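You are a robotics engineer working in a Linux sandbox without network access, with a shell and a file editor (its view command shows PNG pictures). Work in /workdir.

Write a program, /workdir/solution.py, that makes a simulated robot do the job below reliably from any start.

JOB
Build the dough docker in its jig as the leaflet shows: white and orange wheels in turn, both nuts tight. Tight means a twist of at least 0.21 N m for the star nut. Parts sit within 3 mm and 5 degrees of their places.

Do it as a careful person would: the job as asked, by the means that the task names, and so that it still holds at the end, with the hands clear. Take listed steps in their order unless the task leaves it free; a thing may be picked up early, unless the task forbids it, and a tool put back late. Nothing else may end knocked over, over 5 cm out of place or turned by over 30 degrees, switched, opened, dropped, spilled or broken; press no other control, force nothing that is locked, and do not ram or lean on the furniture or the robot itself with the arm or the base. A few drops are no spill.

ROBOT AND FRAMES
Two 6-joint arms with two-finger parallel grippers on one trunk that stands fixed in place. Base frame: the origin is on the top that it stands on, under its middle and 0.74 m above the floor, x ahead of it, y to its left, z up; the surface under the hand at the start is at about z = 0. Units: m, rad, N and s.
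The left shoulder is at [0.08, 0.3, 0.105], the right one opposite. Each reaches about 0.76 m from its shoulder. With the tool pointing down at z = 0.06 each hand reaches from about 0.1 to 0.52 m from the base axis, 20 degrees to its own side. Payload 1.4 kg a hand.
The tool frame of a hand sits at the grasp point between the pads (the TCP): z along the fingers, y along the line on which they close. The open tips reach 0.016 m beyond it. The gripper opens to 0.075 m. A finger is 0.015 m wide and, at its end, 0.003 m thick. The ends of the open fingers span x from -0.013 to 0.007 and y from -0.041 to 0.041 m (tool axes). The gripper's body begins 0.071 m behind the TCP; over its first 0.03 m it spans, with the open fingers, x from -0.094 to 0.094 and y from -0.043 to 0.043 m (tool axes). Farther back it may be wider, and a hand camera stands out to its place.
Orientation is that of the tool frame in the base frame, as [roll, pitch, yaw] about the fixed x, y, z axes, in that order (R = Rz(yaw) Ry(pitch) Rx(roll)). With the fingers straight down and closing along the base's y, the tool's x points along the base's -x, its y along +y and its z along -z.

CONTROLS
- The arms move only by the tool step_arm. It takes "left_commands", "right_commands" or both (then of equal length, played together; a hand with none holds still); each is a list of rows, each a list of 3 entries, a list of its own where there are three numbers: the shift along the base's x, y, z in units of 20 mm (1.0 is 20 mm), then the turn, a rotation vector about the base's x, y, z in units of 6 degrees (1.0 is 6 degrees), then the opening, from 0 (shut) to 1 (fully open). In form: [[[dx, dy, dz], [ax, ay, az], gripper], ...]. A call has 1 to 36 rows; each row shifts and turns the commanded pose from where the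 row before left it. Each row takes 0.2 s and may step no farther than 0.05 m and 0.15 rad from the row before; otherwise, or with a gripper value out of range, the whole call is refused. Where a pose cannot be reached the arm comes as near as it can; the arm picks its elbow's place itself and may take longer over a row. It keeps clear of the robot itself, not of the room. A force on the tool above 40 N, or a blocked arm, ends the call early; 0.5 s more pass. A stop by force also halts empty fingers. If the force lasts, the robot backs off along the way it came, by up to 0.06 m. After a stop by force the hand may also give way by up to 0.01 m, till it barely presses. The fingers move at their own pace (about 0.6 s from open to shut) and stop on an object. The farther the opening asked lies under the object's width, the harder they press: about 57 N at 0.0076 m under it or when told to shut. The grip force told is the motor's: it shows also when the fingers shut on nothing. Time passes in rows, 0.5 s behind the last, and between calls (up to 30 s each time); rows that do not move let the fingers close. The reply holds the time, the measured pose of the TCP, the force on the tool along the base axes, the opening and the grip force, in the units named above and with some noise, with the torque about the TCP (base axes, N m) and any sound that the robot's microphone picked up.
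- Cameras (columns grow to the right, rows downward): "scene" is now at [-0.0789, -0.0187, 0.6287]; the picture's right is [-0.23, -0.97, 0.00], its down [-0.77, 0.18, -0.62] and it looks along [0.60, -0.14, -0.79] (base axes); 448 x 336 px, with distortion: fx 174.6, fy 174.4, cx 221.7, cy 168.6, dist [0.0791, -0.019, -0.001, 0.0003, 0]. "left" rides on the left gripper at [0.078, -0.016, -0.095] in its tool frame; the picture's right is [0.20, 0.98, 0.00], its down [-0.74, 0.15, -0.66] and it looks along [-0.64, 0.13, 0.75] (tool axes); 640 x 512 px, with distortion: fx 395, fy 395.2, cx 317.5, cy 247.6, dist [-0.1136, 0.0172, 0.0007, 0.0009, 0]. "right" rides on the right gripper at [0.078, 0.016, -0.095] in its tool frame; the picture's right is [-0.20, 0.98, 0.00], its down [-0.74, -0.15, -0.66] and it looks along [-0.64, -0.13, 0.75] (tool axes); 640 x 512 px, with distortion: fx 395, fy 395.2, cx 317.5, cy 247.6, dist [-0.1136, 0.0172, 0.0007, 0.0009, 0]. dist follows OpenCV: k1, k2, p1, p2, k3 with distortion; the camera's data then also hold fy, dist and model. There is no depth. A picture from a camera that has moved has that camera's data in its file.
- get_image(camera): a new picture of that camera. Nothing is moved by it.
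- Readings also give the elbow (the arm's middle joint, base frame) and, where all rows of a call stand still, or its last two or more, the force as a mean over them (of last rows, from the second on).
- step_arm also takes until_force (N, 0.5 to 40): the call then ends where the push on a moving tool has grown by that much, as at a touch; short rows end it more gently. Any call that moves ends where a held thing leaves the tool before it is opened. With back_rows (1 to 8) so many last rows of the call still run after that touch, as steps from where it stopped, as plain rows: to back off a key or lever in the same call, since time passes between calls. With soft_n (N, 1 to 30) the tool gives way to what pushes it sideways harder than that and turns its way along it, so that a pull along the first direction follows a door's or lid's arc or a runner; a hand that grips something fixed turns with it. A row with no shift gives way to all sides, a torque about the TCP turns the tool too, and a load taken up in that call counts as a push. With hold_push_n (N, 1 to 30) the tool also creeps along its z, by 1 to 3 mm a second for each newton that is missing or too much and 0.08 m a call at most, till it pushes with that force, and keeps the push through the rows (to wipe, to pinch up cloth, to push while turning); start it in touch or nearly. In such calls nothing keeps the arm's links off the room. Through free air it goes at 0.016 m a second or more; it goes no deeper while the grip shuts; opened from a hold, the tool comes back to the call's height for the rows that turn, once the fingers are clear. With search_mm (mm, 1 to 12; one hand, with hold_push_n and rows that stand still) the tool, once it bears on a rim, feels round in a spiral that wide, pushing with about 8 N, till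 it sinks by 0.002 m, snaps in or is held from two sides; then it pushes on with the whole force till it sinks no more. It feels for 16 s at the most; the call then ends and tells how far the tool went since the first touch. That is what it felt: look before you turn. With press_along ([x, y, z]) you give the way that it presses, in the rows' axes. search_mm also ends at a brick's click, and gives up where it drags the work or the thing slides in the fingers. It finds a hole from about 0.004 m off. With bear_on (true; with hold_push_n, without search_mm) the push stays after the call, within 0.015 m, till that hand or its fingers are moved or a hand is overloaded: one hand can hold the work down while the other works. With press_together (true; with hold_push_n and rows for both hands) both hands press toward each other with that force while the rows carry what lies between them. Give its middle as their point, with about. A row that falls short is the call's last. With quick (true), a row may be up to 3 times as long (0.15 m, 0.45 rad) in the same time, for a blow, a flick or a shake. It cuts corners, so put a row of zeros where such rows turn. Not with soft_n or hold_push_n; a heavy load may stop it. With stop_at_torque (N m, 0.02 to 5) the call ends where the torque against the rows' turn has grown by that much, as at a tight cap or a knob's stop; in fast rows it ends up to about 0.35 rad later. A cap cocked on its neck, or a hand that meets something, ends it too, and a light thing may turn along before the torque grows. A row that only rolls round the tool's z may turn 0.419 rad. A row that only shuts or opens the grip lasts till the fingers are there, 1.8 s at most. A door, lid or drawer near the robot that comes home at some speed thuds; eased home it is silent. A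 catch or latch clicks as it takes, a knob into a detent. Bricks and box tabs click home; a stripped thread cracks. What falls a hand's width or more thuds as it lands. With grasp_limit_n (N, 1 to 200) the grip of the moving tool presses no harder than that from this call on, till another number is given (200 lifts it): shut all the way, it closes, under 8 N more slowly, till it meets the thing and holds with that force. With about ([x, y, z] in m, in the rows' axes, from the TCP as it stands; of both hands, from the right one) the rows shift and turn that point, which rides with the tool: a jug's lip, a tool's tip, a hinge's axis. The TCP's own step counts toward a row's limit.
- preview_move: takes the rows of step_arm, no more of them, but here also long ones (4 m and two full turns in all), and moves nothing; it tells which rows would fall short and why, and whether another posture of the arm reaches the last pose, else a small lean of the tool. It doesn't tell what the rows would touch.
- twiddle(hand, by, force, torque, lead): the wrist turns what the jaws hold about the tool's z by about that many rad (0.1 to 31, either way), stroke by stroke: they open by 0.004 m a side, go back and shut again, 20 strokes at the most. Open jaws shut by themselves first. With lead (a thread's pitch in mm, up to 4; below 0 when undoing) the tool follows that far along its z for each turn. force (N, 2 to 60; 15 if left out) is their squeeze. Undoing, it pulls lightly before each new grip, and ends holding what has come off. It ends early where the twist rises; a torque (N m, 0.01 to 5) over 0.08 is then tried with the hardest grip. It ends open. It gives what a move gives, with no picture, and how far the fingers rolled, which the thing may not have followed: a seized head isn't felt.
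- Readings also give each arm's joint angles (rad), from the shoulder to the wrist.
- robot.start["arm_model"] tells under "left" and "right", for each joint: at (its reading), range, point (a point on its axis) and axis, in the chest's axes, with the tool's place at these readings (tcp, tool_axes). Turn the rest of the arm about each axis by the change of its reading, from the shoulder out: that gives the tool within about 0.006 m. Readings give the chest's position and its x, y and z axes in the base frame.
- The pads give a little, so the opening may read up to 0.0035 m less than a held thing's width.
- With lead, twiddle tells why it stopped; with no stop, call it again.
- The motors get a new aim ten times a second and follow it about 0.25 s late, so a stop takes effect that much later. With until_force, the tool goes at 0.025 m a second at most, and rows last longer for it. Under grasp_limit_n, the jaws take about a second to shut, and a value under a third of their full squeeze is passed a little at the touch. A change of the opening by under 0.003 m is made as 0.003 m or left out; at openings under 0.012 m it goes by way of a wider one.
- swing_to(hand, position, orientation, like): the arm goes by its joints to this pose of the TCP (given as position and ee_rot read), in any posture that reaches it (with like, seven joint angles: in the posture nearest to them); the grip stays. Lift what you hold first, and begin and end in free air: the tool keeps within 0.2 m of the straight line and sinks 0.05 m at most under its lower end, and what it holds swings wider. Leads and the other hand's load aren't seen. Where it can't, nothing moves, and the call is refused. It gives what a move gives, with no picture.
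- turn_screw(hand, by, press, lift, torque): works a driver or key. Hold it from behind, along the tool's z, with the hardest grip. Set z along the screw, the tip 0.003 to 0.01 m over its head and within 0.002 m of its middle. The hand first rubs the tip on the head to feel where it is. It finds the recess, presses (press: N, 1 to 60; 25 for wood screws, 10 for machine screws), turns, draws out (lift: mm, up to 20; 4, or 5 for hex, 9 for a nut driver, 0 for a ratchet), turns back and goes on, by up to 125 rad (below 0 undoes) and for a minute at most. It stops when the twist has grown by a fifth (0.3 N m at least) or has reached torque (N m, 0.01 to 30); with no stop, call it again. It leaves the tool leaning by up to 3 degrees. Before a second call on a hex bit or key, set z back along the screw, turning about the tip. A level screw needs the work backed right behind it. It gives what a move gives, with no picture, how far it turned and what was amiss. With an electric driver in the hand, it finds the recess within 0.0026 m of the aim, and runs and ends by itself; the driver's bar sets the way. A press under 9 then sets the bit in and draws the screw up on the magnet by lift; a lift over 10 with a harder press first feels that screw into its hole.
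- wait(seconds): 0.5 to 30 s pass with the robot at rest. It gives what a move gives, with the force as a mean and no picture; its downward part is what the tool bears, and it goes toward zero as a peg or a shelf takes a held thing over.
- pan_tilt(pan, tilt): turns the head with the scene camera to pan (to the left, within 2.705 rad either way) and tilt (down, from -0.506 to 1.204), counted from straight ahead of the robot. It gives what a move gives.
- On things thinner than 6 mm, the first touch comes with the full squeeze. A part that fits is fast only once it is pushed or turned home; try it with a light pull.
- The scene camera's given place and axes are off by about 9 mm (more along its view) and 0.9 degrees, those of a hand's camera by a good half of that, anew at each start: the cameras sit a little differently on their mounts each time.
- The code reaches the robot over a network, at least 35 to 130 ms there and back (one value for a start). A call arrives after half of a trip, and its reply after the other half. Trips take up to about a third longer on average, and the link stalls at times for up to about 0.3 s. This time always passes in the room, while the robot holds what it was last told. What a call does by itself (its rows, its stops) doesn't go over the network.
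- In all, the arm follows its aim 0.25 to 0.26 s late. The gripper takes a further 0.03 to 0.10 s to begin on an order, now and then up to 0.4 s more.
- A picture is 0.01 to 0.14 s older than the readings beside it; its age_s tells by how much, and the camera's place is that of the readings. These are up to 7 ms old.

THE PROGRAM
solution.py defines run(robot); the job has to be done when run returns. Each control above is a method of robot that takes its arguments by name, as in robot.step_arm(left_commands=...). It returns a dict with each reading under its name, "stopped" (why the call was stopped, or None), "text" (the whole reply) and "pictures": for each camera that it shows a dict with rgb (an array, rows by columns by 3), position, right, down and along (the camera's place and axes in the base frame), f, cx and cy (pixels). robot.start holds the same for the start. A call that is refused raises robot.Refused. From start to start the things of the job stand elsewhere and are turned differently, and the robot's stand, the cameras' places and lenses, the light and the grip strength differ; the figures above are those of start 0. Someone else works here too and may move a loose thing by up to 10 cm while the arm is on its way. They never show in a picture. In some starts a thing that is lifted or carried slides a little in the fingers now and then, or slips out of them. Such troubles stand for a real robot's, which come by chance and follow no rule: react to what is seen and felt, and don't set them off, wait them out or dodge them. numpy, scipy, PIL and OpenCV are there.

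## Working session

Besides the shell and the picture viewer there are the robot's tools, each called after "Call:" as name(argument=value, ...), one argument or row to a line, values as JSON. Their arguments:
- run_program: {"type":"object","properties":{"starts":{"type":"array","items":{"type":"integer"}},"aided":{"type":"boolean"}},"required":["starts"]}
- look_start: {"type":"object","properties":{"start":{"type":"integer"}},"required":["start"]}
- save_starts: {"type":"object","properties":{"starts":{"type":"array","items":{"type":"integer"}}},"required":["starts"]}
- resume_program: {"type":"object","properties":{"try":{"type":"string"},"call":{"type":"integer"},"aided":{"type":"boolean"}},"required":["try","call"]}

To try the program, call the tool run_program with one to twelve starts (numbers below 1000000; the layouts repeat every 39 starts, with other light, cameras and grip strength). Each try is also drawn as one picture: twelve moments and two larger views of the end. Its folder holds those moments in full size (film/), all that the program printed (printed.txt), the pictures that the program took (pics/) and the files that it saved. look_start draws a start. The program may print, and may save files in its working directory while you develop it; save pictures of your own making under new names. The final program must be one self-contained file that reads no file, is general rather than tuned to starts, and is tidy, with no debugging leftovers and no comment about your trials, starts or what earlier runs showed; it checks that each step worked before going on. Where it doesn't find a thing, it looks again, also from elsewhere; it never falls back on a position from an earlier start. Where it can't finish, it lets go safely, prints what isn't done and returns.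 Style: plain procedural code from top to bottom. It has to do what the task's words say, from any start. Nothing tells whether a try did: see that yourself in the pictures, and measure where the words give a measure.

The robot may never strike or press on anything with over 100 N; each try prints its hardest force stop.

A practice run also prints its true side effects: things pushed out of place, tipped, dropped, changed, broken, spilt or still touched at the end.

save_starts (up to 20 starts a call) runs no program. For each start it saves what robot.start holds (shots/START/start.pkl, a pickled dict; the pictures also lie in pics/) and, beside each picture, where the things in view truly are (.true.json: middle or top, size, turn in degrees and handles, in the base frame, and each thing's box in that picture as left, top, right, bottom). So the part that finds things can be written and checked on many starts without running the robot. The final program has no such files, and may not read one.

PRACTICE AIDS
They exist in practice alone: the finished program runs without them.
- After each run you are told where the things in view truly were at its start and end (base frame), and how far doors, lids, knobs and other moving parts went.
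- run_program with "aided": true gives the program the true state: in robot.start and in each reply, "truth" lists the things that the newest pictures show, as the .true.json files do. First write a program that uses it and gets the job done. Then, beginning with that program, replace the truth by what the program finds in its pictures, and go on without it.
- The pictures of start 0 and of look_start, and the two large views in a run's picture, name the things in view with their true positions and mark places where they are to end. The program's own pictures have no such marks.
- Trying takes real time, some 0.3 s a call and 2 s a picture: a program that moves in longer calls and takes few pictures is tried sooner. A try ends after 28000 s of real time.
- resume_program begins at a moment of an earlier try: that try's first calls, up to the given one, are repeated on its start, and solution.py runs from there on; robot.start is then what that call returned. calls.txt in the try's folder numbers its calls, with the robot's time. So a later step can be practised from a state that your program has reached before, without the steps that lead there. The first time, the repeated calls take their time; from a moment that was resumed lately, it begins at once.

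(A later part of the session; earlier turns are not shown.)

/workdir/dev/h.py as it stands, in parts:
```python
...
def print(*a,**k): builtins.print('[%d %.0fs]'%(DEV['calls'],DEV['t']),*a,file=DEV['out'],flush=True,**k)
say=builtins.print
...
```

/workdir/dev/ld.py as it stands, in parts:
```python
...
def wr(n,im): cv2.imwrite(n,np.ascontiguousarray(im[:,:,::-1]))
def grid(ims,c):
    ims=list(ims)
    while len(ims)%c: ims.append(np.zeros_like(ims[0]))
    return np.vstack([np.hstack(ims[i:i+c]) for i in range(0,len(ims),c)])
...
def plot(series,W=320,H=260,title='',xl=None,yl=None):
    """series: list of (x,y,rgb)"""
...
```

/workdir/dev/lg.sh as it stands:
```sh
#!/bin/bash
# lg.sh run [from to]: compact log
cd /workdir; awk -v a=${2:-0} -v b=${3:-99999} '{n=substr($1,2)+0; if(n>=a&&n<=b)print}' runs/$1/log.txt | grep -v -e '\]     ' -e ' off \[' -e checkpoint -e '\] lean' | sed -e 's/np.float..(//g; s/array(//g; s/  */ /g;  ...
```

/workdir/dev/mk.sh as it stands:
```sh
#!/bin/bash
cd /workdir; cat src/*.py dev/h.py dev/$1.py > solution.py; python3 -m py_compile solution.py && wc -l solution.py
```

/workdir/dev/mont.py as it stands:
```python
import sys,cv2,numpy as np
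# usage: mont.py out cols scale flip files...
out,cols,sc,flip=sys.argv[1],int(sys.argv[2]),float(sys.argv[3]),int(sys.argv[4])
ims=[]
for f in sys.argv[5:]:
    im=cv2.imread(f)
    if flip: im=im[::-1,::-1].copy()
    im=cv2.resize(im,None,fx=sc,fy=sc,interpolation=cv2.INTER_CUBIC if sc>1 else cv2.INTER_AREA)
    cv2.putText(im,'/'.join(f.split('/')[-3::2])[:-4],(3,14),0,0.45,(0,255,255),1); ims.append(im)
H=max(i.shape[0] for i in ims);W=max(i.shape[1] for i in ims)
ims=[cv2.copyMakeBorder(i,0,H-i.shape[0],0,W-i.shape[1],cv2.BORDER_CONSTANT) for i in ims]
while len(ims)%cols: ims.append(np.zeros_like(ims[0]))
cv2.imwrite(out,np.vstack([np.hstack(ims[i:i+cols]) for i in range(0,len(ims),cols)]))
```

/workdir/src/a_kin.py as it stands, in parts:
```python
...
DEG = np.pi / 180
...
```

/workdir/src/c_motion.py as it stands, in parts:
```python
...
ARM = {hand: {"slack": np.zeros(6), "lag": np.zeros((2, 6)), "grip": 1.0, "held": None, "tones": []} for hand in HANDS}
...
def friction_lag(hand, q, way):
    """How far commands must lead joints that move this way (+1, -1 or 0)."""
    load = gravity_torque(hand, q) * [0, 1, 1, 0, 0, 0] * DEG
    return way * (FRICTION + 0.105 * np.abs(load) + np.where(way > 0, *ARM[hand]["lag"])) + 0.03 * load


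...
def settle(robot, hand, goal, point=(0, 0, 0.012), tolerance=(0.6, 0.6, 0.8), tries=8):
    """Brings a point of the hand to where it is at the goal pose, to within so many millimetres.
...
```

View /tmp/m.png

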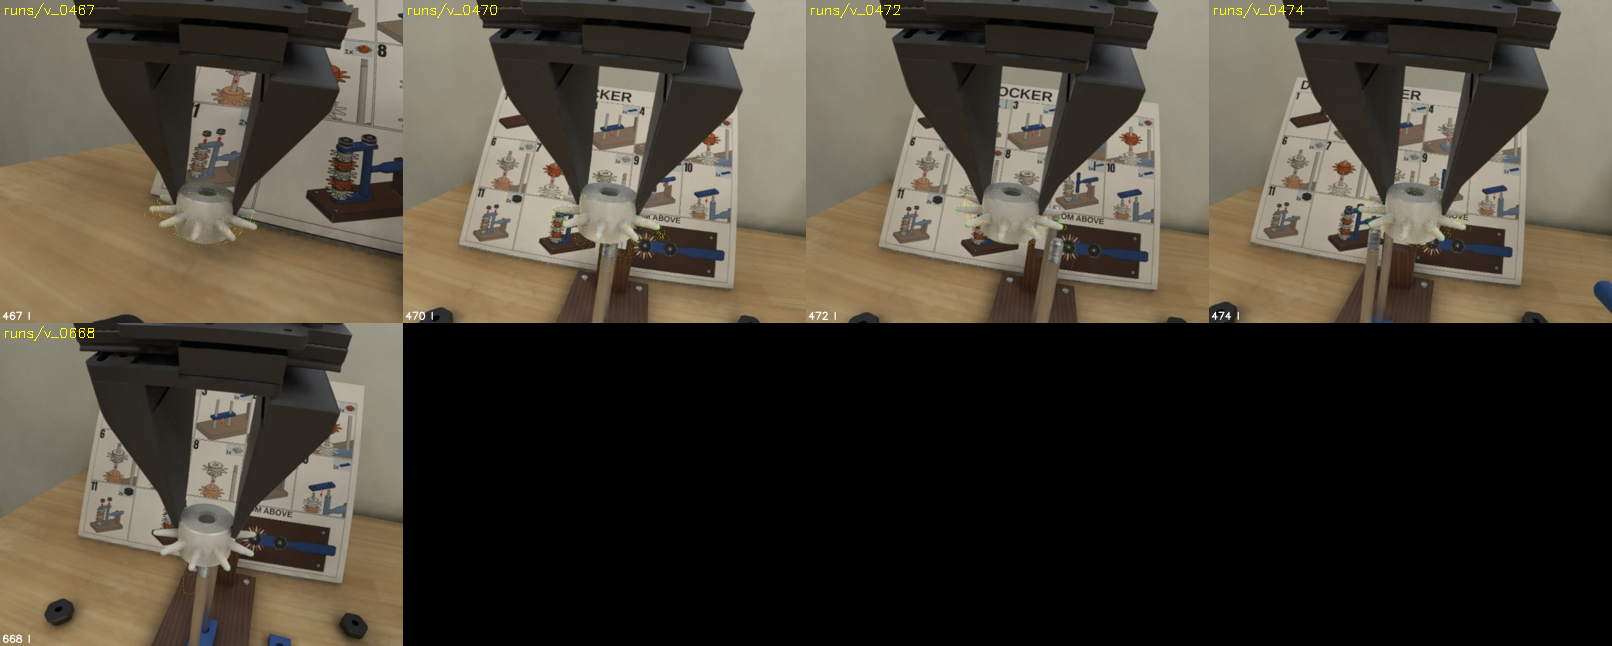

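```bash
cd /workdir; cat > dev/t72.py <<'E'
exec(open('/workdir/dev/ld.py').read())
import re
num=lambda s:[float(x) for x in re.findall(r'-?\d+\.\d*(?:e-?\d+)?',s)]
shown=0; E=[]
for run in sys.argv[1:]:
    L=pickle.load(open(f'runs/{run}/lags.pkl','rb')); last=0
    for l in open(f'runs/{run}/log.txt'):
        m=re.match(r'\[(\d+) \d+s\] (.*)',l)
        if not m: continue
        c,t=int(m[1]),m[2]
        if t.startswith('tips'): last=c
        if t.startswith('over'):
            v=np.array(num(t)[:6]); E.append(np.r_[np.hypot(*v[:2]),abs(v[2]-3),c-last-2])
            if np.hypot(*v[:2])>1.8 and shown<5:
                shown+=1; print(run,c,v)
                for k,h,m0,cm,m1,f in L:
                    if last<k<=c: print('   cmd-start',(cm[-1]-m0)/DEG,'moved',(m1-m0)/DEG,len(cm))
E=np.array(E); print(len(E),'lateral',np.percentile(E[:,0],[50,80,90,95,100]),'z',np.percentile(E[:,1],[50,90,100]),'tries',np.bincount(E[:,2].astype(int)))
E
python3 dev/t72.py $(cd runs; ls -d 026_start*) | sed 's/  */ /g'
```

```text
026_start107 219 [ 1.87 -0.74 4.39 -0.06 -0.09 0.15]
 cmd-start [-0.95 -1.96 4.51 -4.12 1.66 -1.22] moved [-1.07 -0.7 3.3 -2.36 0.79 -0.76] 5
 cmd-start [ 1.26 -0.11 1.33 0.01 0. 1.08] moved [ 0.32 -0.01 0.42 0. -0.03 -0.22] 7
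 cmd-start [ 0. -1.25 -0.16 -1.97 0. 1.69] moved [-0.21 -0.13 -0.18 -0.15 -0.12 0.7 ] 7
 cmd-start [ 1.31 1.24 -0.16 0.01 0. -0.94] moved [ 0.39 0.49 0.12 -0.03 0.09 -0.47] 7
 cmd-start [ 0. -1.47 -0.16 0. 0. 1.29] moved [-0.42 -0.7 -0.08 0.08 0.04 -0.15] 7
026_start107 373 [ 2.53 -0.29 2.81 -0.2 -0.66 0.18]
 cmd-start [ 5.45 -2.05 3.97 -4.79 -2.09 7.24] moved [ 5.18 -0.74 3.34 -3.79 -1.05 6.29] 10
 cmd-start [-0. -0.18 -0.16 1.55 -1.16 1.03] moved [ 0.02 0.09 -0.02 0.16 -0.11 0.31] 7
 cmd-start [-0. -0.18 -0.16 1.56 -1.16 -0. ] moved [-0.13 0.02 -0.03 -0.09 0.02 -0.13] 7
 cmd-start [-0. -0.18 -0.16 1.85 -1.25 -0. ] moved [ 0.02 -0.14 0.19 0.64 0. 0.03] 7
 cmd-start [-0. -0.18 -0.16 -2.25 -1.33 -0. ] moved [ 0.01 0.04 -0.07 -0.86 -0.3 -0.06] 7
026_start113 442 [-0.12 2.5 3.67 -0.37 0.36 0.67]
 cmd-start [ 5.44 -3.51 4.71 -3.22 -2.36 5.46] moved [ 5.65 -1.9 3.59 -1.96 -1.74 5.01] 10
 cmd-start [ 0. -0.16 -0.17 0.01 -0.83 -0. ] moved [ 0.27 -0. 0.09 -0.1 -0.44 0.09] 7
 cmd-start [-1.58 -0.16 -0.17 0.01 0. -0. ] moved [-0.38 -0.03 -0.03 0.11 0.02 -0.03] 4
 cmd-start [-0. -0.16 -0.17 0.01 -0.71 -0. ] moved [ 0.36 0.08 -0.08 0.02 -0.1 -0.03] 7
 cmd-start [ 0. -0.16 -0.17 0.01 -0.8 -0. ] moved [ 0.33 -0.01 -0.01 0.02 0.03 -0.08] 7
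026_start115 511 [-1.53 1.16 0.93 -0.03 -0.21 0.33]
 cmd-start [-0.6 -2.14 3.74 -2.99 1.78 -1.37] moved [-0.55 0.04 2.21 -1.83 0.77 -0.78] 4
 cmd-start [ 0. -0.11 -0.17 1.2 1.18 0. ] moved [-0.03 -0.01 0.06 -0.63 0.03 0.01] 7
 cmd-start [ 0. -2.19 -0.17 1.94 1.32 0. ] moved [-0.14 -0.63 -0.07 0.32 0.29 0.01] 7
 cmd-start [ 0. -0.1 2.3 0.01 1.23 0. ] moved [-0.24 0.04 1.14 -0.05 0.25 -0.04] 7
 cmd-start [ 0. -0.1 -1.04 0. 1.35 -0.81] moved [-0.14 0.05 -0.25 -0.01 0.22 -0.63] 7
026_start80 344 [-3.98 -0.5 0.38 -0.96 0.6 0.13]
 cmd-start [ 6.34 1.96 1.9 -3.5 -3.56 4.81] moved [ 6.55 0.38 2.08 -1.78 -3.22 4.7 ] 10
 cmd-start [-1.62 1.79 -0.16 -1.85 0. -1.37] moved [-0.61 0.07 0.35 -0.5 -0.1 0.2 ] 7
 cmd-start [-0. -0.14 -2.35 0. 0. -1.51] moved [ 0.25 -0.15 -0.03 -0. 0.04 -0.09] 7
 cmd-start [-0. 1.92 -2.52 0.01 -0. -1.87] moved [ 0.09 0.18 -0.17 0.17 0.12 -0.51] 4
 cmd-start [-0. -0.14 -0.16 -1.66 -1.04 -0. ] moved [ 0.31 -0.19 0.42 0.12 -0.45 0.15] 7
182 lateral [0.47 0.93 1.69 2.5 4.07] z [0.44 1.19 5.9 ] tries [ 6 37 24 28 87]
```

```bash
cd /workdir; cat > dev/t73.py <<'E'
exec(open('/workdir/dev/ld.py').read())
import re
ims=[]
for run in sys.argv[1:]:
    L=pickle.load(open(f'runs/{run}/lags.pkl','rb')); S=[[[],[]] for j in range(6)]
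    ev=[int(l[1:].split()[0]) for l in open(f'runs/{run}/log.txt') if 'at grip' in l]
    for k,h,m0,cm,m1,f in L:
        if h!='left' or k>560 or len(cm)<4: continue
        ARM[h]['lag'][:]=0
        for j in range(6):
            way=np.sign(cm[-1,j]-m1[j])
            if abs(m1[j]-m0[j])>.8*DEG and np.sign(m1[j]-m0[j])==way and np.sign(cm[-1,j]-cm[max(len(cm)-6,0),j])==way:
                S[j][int(way>0)].append((k,(m1[j]-(cm[-1,j]-friction_lag(h,m1,np.full(6,way))[j]))/DEG))
    for j in (0,2,3):
        ims.append(plot([(*np.array(S[j][0]).T,(255,0,0)),(*np.array(S[j][1]).T,(0,0,255)),(np.array(ev),np.full(len(ev),-1.4),(0,160,0))],530,200,run[4:]+' j%d'%(j+1),xl=(0,560),yl=(-1.5,1.5)))
wr('/tmp/m.png',grid(ims,3))
E
python3 dev/t73.py 026_start{113,80,115,107}
```

```text
(no output)
```

View /tmp/m.png

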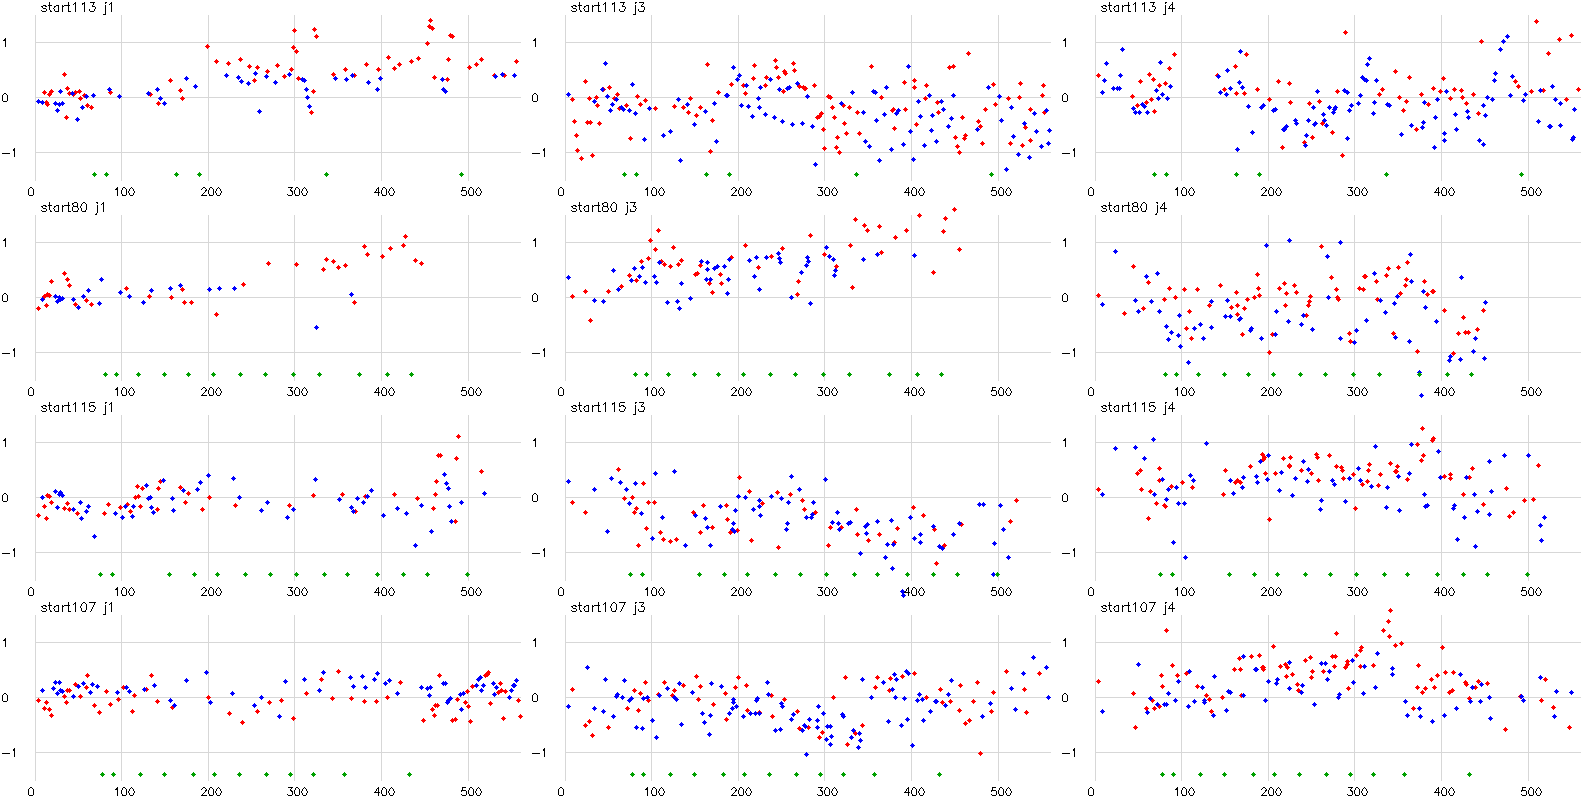

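```bash
cd /workdir; sed -n 8,9p runs/026_start80/calls.txt | cut -c1-400; cat > dev/x_round.py <<'E'
def main(robot):
    def go(rows,n=1):
        for _ in range(n): r=robot.step_arm(left_commands=rows)
        return np.r_[np.array(r['left_position'])*1000,np.array(r['left_ee_rot'])/DEG]
    row=lambda y=0,a=0:[[0,y,0],[0,0,a],1.0]
    say(go([row(0,0)]*2)); say('pre',go([row(.5,.5)]*2))
    say('180 x .004',go([row(.004,.004)]*36,5))
    say('180 x .014',go([row(.014,.014)]*36,5))
    say('back',go([row(-1.06,-1.06)]*4)); say('pre',go([row(.5,.5)]*2))
    for k in range(4): say('null',go([row(.3049,.3049),row(-.1551,-.1551),row(-.1498,-.1498)]*12,4),go([row(-.5,-.5)]*2+[row(.5,.5)]*2))
E
dev/mk.sh x_round
```

```text
8 16.2 s step_arm
9 21.6 s step_arm
1887 solution.py
```

Call:
run_program(
  starts=[2],
  aided=true,
)

```text
start 2: the program ran to its end; ended at 211 s after 34 calls; force stops 0; side effects: none; picture: runs/027_start2/film.png
truly, at the start (base frame, m): long bolt middle [0.211, 0.154, 0.083], turned -77.0 degrees; side arm middle [0.26, 0.325, 0.004], turned -101.0 degrees; long bolt middle [0.255, 0.164, 0.083], turned -77.0 degrees; side arm middle [0.47, 0.099, 0.004], turned 5.0 degrees; pin wheel middle [0.125, 0.384, 0.011], turned 74.0 degrees; pin wheel middle [0.199, 0.726, 0.011], turned -120.0 degrees; pin wheel middle [0.51, 0.658, 0.011], turned -133.0 degrees; pin wheel middle [0.22, 0.436, 0.011], turned -96.0 degrees; pin wheel middle [0.404, 0.564, 0.011], turned 69.0 degrees; docker handle middle [0.364, 0.189, 0.078], turned -77.0 degrees; star nut middle [0.27, 0.526, 0.008], turned 22.0 degrees; star nut middle [0.311, 0.635, 0.008], turned 23.0 degrees; thumb nut middle [0.38, -0.12, 0.007], turned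 -90.0 degrees; ring burr middle [0.318, -0.46, 0.012], turned -90.0 degrees; grain mill leaflet middle [0.634, -0.25, 0.133], turned -90.0 degrees; spindle middle [0.415, -0.522, 0.081], turned -90.0 degrees
truly, at the end (base frame, m): long bolt middle [0.211, 0.154, 0.083], turned -77.0 degrees; side arm middle [0.26, 0.325, 0.004], turned -101.0 degrees; long bolt middle [0.255, 0.164, 0.083], turned -77.0 degrees; side arm middle [0.47, 0.099, 0.004], turned 5.0 degrees; pin wheel middle [0.125, 0.384, 0.011], turned 74.0 degrees; pin wheel middle [0.199, 0.726, 0.011], turned -120.0 degrees; pin wheel middle [0.51, 0.658, 0.011], turned -133.0 degrees; pin wheel middle [0.22, 0.436, 0.011], turned -96.0 degrees; pin wheel middle [0.404, 0.564, 0.011], turned 69.0 degrees; docker handle middle [0.364, 0.189, 0.078], turned -77.0 degrees; star nut middle [0.27, 0.526, 0.008], turned 22.0 degrees; star nut middle [0.311, 0.635, 0.008], turned 23.0 degrees; thumb nut middle [0.38, -0.12, 0.007], turned -90.0 degrees; ring burr middle [0.318, -0.46, 0.012], turned -90.0 degrees; grain mill leaflet middle [0.634, -0.25, 0.133], turned -90.0 degrees; spindle middle [0.415, -0.522, 0.081], turned -90.0 degrees
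[ 187.1   628.5   109.   -179.62   -0.57 -178.76]
pre [ 190.3   650.6   111.9   178.88    0.23 -174.58]
180 x .004 [ 190.5   666.2   113.1   179.28    0.   -170.57]
180 x .014 [ 188.4   710.4   108.4   178.19    1.09 -157.11]
back [ 179.1   622.6    97.1  -178.53   -1.2  -178.76]
pre [ 184.6   644.6   105.5   178.42    0.63 -176.59]
null [ 185.8   651.    104.9   178.02    0.8  -174.69] [ 184.9   644.    107.8   178.08    0.8  -176.7 ]
null [ 185.8   650.3   104.    178.19    0.69 -174.58] [ 184.3   643.9   106.6   178.3     0.57 -176.59]
null [ 186.1   651.2   105.    178.08    0.69 -174.69] [ 183.4   642.2   106.1   178.59    0.52 -176.59]
null [ 186.    650.4   105.1   178.08    0.69 -174.58] [ 184.4   642.8   108.    178.3     0.69 -176.59]
calls 34 sim 210 real 101 cpu 1 MB 89
```

```bash
cd /workdir
cat dev/t64.py | head -30; python3 dev/t64.py 026 | sed 's/  */ /g' | cut -c1-160 | head -60
```

```text
import re,sys,glob,numpy as np
np.set_printoptions(precision=1,suppress=True,linewidth=200)
R=[]
num=lambda s:[float(x) for x in re.findall(r'-?\d+\.\d*(?:e-?\d+)?',s.replace('float64','').replace('float32',''))]
for f in sorted(glob.glob('runs/%s_*/log.txt'%sys.argv[1])):
    L=open(f).read().split('\n'); n=0; sa=0
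    for i,l in enumerate(L):
        if 'STEP' in l: kind=l.split()[3]; n=0
        if '] over' in l:
            v=num(l.split('] over')[1]); e=num(L[i+1].split('entered')[1]) if 'entered' in L[i+1] else [np.nan]*3
            if len(v)==9 and len(e)>3: R.append((f.split('start')[1][:-8],l.split()[0][1:],kind,n,v[:3],v[6:],e[:3]))
            n+=1
for k in ('side','wheel','handle','nut'):
    S=[r for r in R if r[2]==k and r[3]==0]; A=np.array([r[5] for r in S]); ok=np.array([r[6][2]<-2.7 for r in S]); good=np.abs(A[:,:2]).max(1)<4
    print(k,len(S),'ok',ok.sum(),'true mean',A[good].mean(0),'sd',A[good].std(0),'read xy rms',np.sqrt((np.array([r[4][:2] for r in S])**2).mean()).round(2))
    for r in S:
        if k=='side' or r[6][2]>=-2.7: print('   ',r[0],r[1],np.array(r[4]),np.array(r[5]),np.array(r[6]))
side 23 ok 10 true mean [-0.6 0.3 1.6] sd [1.3 1.1 3.3] read xy rms 0.65
 107 166 [0.1 0.4 3.5] [ 0.5 -1. 1. ] [ 0.1 0.2 -6.5]
 107 373 [ 2.5 -0.3 2.8] [2.5 0. 0.5] [ 0.1 0.1 -2.4]
 113 203 [-0.2 -0.3 3. ] [9. 0.1 2.7] [6.2 0.2 0.6]
 113 351 [0.3 0.4 3. ] [9.9 2.3 0.7] [2.9 1.2 0.5]
 113 509 [0.1 0.3 3.2] [10. 0.9 0.8] [-2.6 0.8 2. ]
 115 194 [-0. 0.1 3.9] [-1.5 -0. 1.3] [-0.2 0.5 -7.9]
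 115 409 [-0.3 -0.2 2.4] [-0.5 0. 0.5] [-0.8 -0.6 -7.8]
 51 154 [-0. -0.6 2.6] [-1.5 0.9 0.6] [ 4.6 0.8 -0.6]
 51 298 [ 0.2 -0.1 3.4] [-6. -0.1 0.6] [ 0.8 0.1 -0.4]
 51 447 [-0.1 0.7 3.1] [-5.2 -1.4 0.5] [ 0. -0.3 -3. ]
 51 598 [0.2 0.1 3.4] [-8.5 -0.3 1.4] [ 1.4 -0.2 -0. ]
 51 752 [-0.2 -0.2 3.5] [-6.5 -0.7 -0.7] [-0.1 -0.3 -0.2]
 53 147 [ 0.2 -0.9 3.4] [-0.5 2.1 1.6] [ 0.1 -0.3 -4.9]
 53 360 [0.3 0.2 2.9] [0.5 0. 1.1] [ 0.8 0.2 -7.3]
 80 162 [-0.4 -0.1 3.3] [-1.5 -1. 0.4] [-0.5 -0.5 -7.2]
 80 389 [ 0.5 -0. 2.8] [-0.5 -0. -0.3] [-0.2 -0.6 -6.4]
 84 163 [0.3 0.6 3.2] [-1.5 1. 1. ] [ 4.1 0.4 -2. ]
 84 1271 [-0.2 0.4 3.2] [-0.5 1. -0.1] [-1. 0.5 -7.9]
 91 143 [-0.2 -0. 2.3] [-2.5 -0.1 1.3] [ 4.7 2.6 -1.8]
 94 269 [1.9 2.1 6.6] [0.5 3. 0.7] [ 1.4 1.9 -0.4]
 99 199 [ 0.4 -0.3 3.1] [-0.5 0. 14.4] [-1.8 4. 1.7]
 99 372 [-0.1 0.3 3.2] [-2.5 -1.9 1.5] [-1.9 1.7 1.7]
 99 597 [ 0.6 -0.3 2.9] [ 0.5 -0. 0.7] [ 0.3 -0.1 -7.5]
wheel 44 ok 42 true mean [0.5 0.1 0.3] sd [1.1 0.9 0.5] read xy rms 0.79
 84 934 [-1. -3.9 3.8] [ 1.9 -3.1 -0.4] [ 3.4 -3.6 0.6]
 84 1086 [-0.9 2.3 3.1] [ 2.1 1.1 -0.1] [0.9 8. 0.9]
handle 8 ok 5 true mean [1.3 0.3 0.9] sd [2.2 1.4 1.4] read xy rms 1.36
 80 344 [-4. -0.5 0.4] [-3.7 -0.8 0.1] [ 4.7 1.1 -0.7]
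 84 1132 [1.4 1.2 8.9] [3.5 1.9 0.8] [ 7.1 1.4 -0.7]
 94 534 [0.3 0.2 3.3] [1.9 0.2 3.6] [ 1.9 1.8 -1. ]
nut 10 ok 8 true mean [ 0.2 -0.3 0.8] sd [1.6 0.6 0.5] read xy rms 0.8
 84 1303 [ 2.3 -1.4 4.8] [ 3.1 -0.7 0.1] [ 2.1 -2. -0. ]
 99 629 [0.1 0.6 3.3] [1.4 0.4 1.1] [ 0.1 -0.1 -0.7]
```

```bash
cd /workdir; for r in runs/026_start*; do c=$(grep -m1 'STEP handle' $r/log.txt | sed 's/^\[\([0-9]*\).*/\1/'); [ -n "$c" ] && { echo $r; W=105 dev/lg.sh ${r#runs/} $c $((c+30)) | grep -e STEP -e located -e 'in hand' -e tips -e 'inspect' -e down | head -6; }; done 2>&1 | cut -c1-105 | head -60; f=""; for r in 107 53 91 94; do c=$(grep -m1 'STEP handle' runs/026_start$r/log.txt | sed 's/^\[\([0-9]*\).*/\1/'); f="$f $(python3 -c "
import glob;L=sorted(x for x in glob.glob('runs/026_start$r/v_*.jpg') if int(x[-8:-4])>$c);print(L[0],L[2])")"; done; python3 dev/mont.py /tmp/m.png 4 0.42 0 $f
```

```text
runs/026_start107
[315] inspect wheel (0.76, [0.57, -2.24, 0.82, 0.17, -0.15, -36.05]))
[315] STEP handle blue 0 cost 1.3 left (-0.0), 29.0))
[319] located handle (0.82, [-2.21, -0.01, -0.81, 0.03, 1.26, 0.24]))
[325] in hand 0.94 0.94 [-0.53 0.98 -1.35 0.62 0.33 0.32]
[328] in hand 0.96 0.96 [-0.36 -0.12 -0.06 -0.08 0.34 0.05]
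[330] in hand 0.86 0.86 [0.28 0. 0.01 -0. -0.11 -0.04]
runs/026_start115
[356] inspect wheel (0.71, [1.05, -1.98, 1.03, 0.03, 0. , -36.16]))
[356] STEP handle blue 0 cost 1.4 left (14.0), 35.0))
[359] located handle (0.83, [0.37, -0.1 , -1.18, -0.24, 1.17, -0.55]))
[364] in hand 0.87 0.87 [-0.05 -0.69 0.13 -0.43 -0.14 -0.53]
[367] in hand 0.78 0.78 [-0.05 0.21 -0.02 0.15 0.05 0.05]
[369] in hand 0.92 0.92 [0.2 0.04 -0.12 -0.07 -0.02 -0.08]
runs/026_start53
[306] inspect wheel (0.82, [0.53, -1.97, 0.34, -0.1 , -0.39, 0.08]))
[306] STEP handle blue 0 cost 1.4 left (-0.0), 29.0))
[310] located handle (0.84, [-2.89, -1.5 , -0.95, -0.02, 1.21, -0.12]))
[319] in hand 0.86 0.86 [-0.02 0.64 0.02 0.43 0.24 0.16]
[322] in hand 0.89 0.89 [-0.39 -0.3 0.01 -0.15 0.09 -0.14]
[324] in hand 0.83 0.83 [0.17 0.02 -0.03 0.01 0.02 0.21]
runs/026_start80
[320] inspect wheel (0.67, [-0.65, 0.5 , 0.67, 0.16, 0.07, 1.8]))
[320] STEP handle blue 0 cost 1.4 left (14.0), 35.0))
[324] located handle (0.85, [-0.95, -1.07, 0.39, 0.07, 1.18, -0.25]))
[331] in hand 0.82 0.82 [0.3 0.75 -0. 0.02 0.23 0.32]
[334] in hand 0.94 0.94 [0.82 0.13 -0.3 -0.15 -0.04 -0.]
[336] in hand 0.92 0.92 [-0.04 -0.03 0.02 -0. 0.01 -0.02]
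runs/026_start84
[1106] inspect wheel (0.8, [0.86, -1.44, 1.48, 0.53, 0.06, -71.96]))
[1106] STEP handle blue 0 cost 1.3 left (-0.0), 29.0))
[1110] located handle (0.78, [-1.3 , 0.63, -0.24, -0.01, 1.37, 0.45]))
[1119] in hand 0.94 0.94 [-1.39 1.13 -0.51 0.54 0.6 -0.09]
[1122] in hand 0.96 0.96 [-0.04 -0.12 -0.05 -0.09 0.14 0.26]
[1124] in hand 0.94 0.94 [-0.21 -0.04 0.03 0. -0.01 0.01]
runs/026_start91
[364] inspect wheel (0.66, [1.01, -2.03, 1.29, 0.25, 0.02, -0.32]))
[364] STEP handle blue 0 cost 1.3 left (-0.0), 35.0))
[368] located handle (0.66, [-0.09, -2.84, 0.33, -0.12, 1. , 5.98]))
[375] in hand 0.86 0.86 [-0.79 0.12 -0.56 -0.17 0.3 4.54]
[378] in hand 0.85 0.85 [0.08 0.11 -0.25 0.06 0.33 0.]
[380] in hand 0.86 0.86 [-0.16 -0.08 0.11 -0.08 0.27 0.13]
runs/026_start94
[509] inspect wheel (0.75, [0.43, 1.27, 0.86, -0.22, -0.13, -0.56]))
[509] STEP handle blue 0 cost 1.5 right (14.0), 35.0))
[514] located handle (0.77, [-2.13, 1.87, -0.92, -0.22, 1.26, -0.24]))
[523] in hand 0.92 0.92 [-1.14 -0.86 -0.28 -0.36 0.68 0.05]
[526] in hand 0.92 0.92 [-3.04 -0.71 0.17 -0.54 2.27 0.16]
[528] in hand 0.91 0.91 [1.15 0.14 -0.18 0.09 -0.76 -0.08]
runs/026_start99
[537] inspect wheel (0.81, [-0.67, -1.6 , 0.79, -0.2 , -0.68, 71.61]))
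[537] STEP handle blue 0 cost 2.7 right (75.0), 45.0))
[542] located handle (0.82, [-2.13, 0.22, -1.13, 1.28, 1.24, -0.48]))
[550] in hand 0.82 0.82 [-0.43 -3.44 0.25 -1.52 -0.5 0.35]
[553] in hand 0.89 0.89 [0.2 0.08 0.02 -0.07 -0.05 -0.11]
[555] in hand 0.89 0.89 [0.14 0.13 -0.05 0.08 -0.08 -0.07]
```

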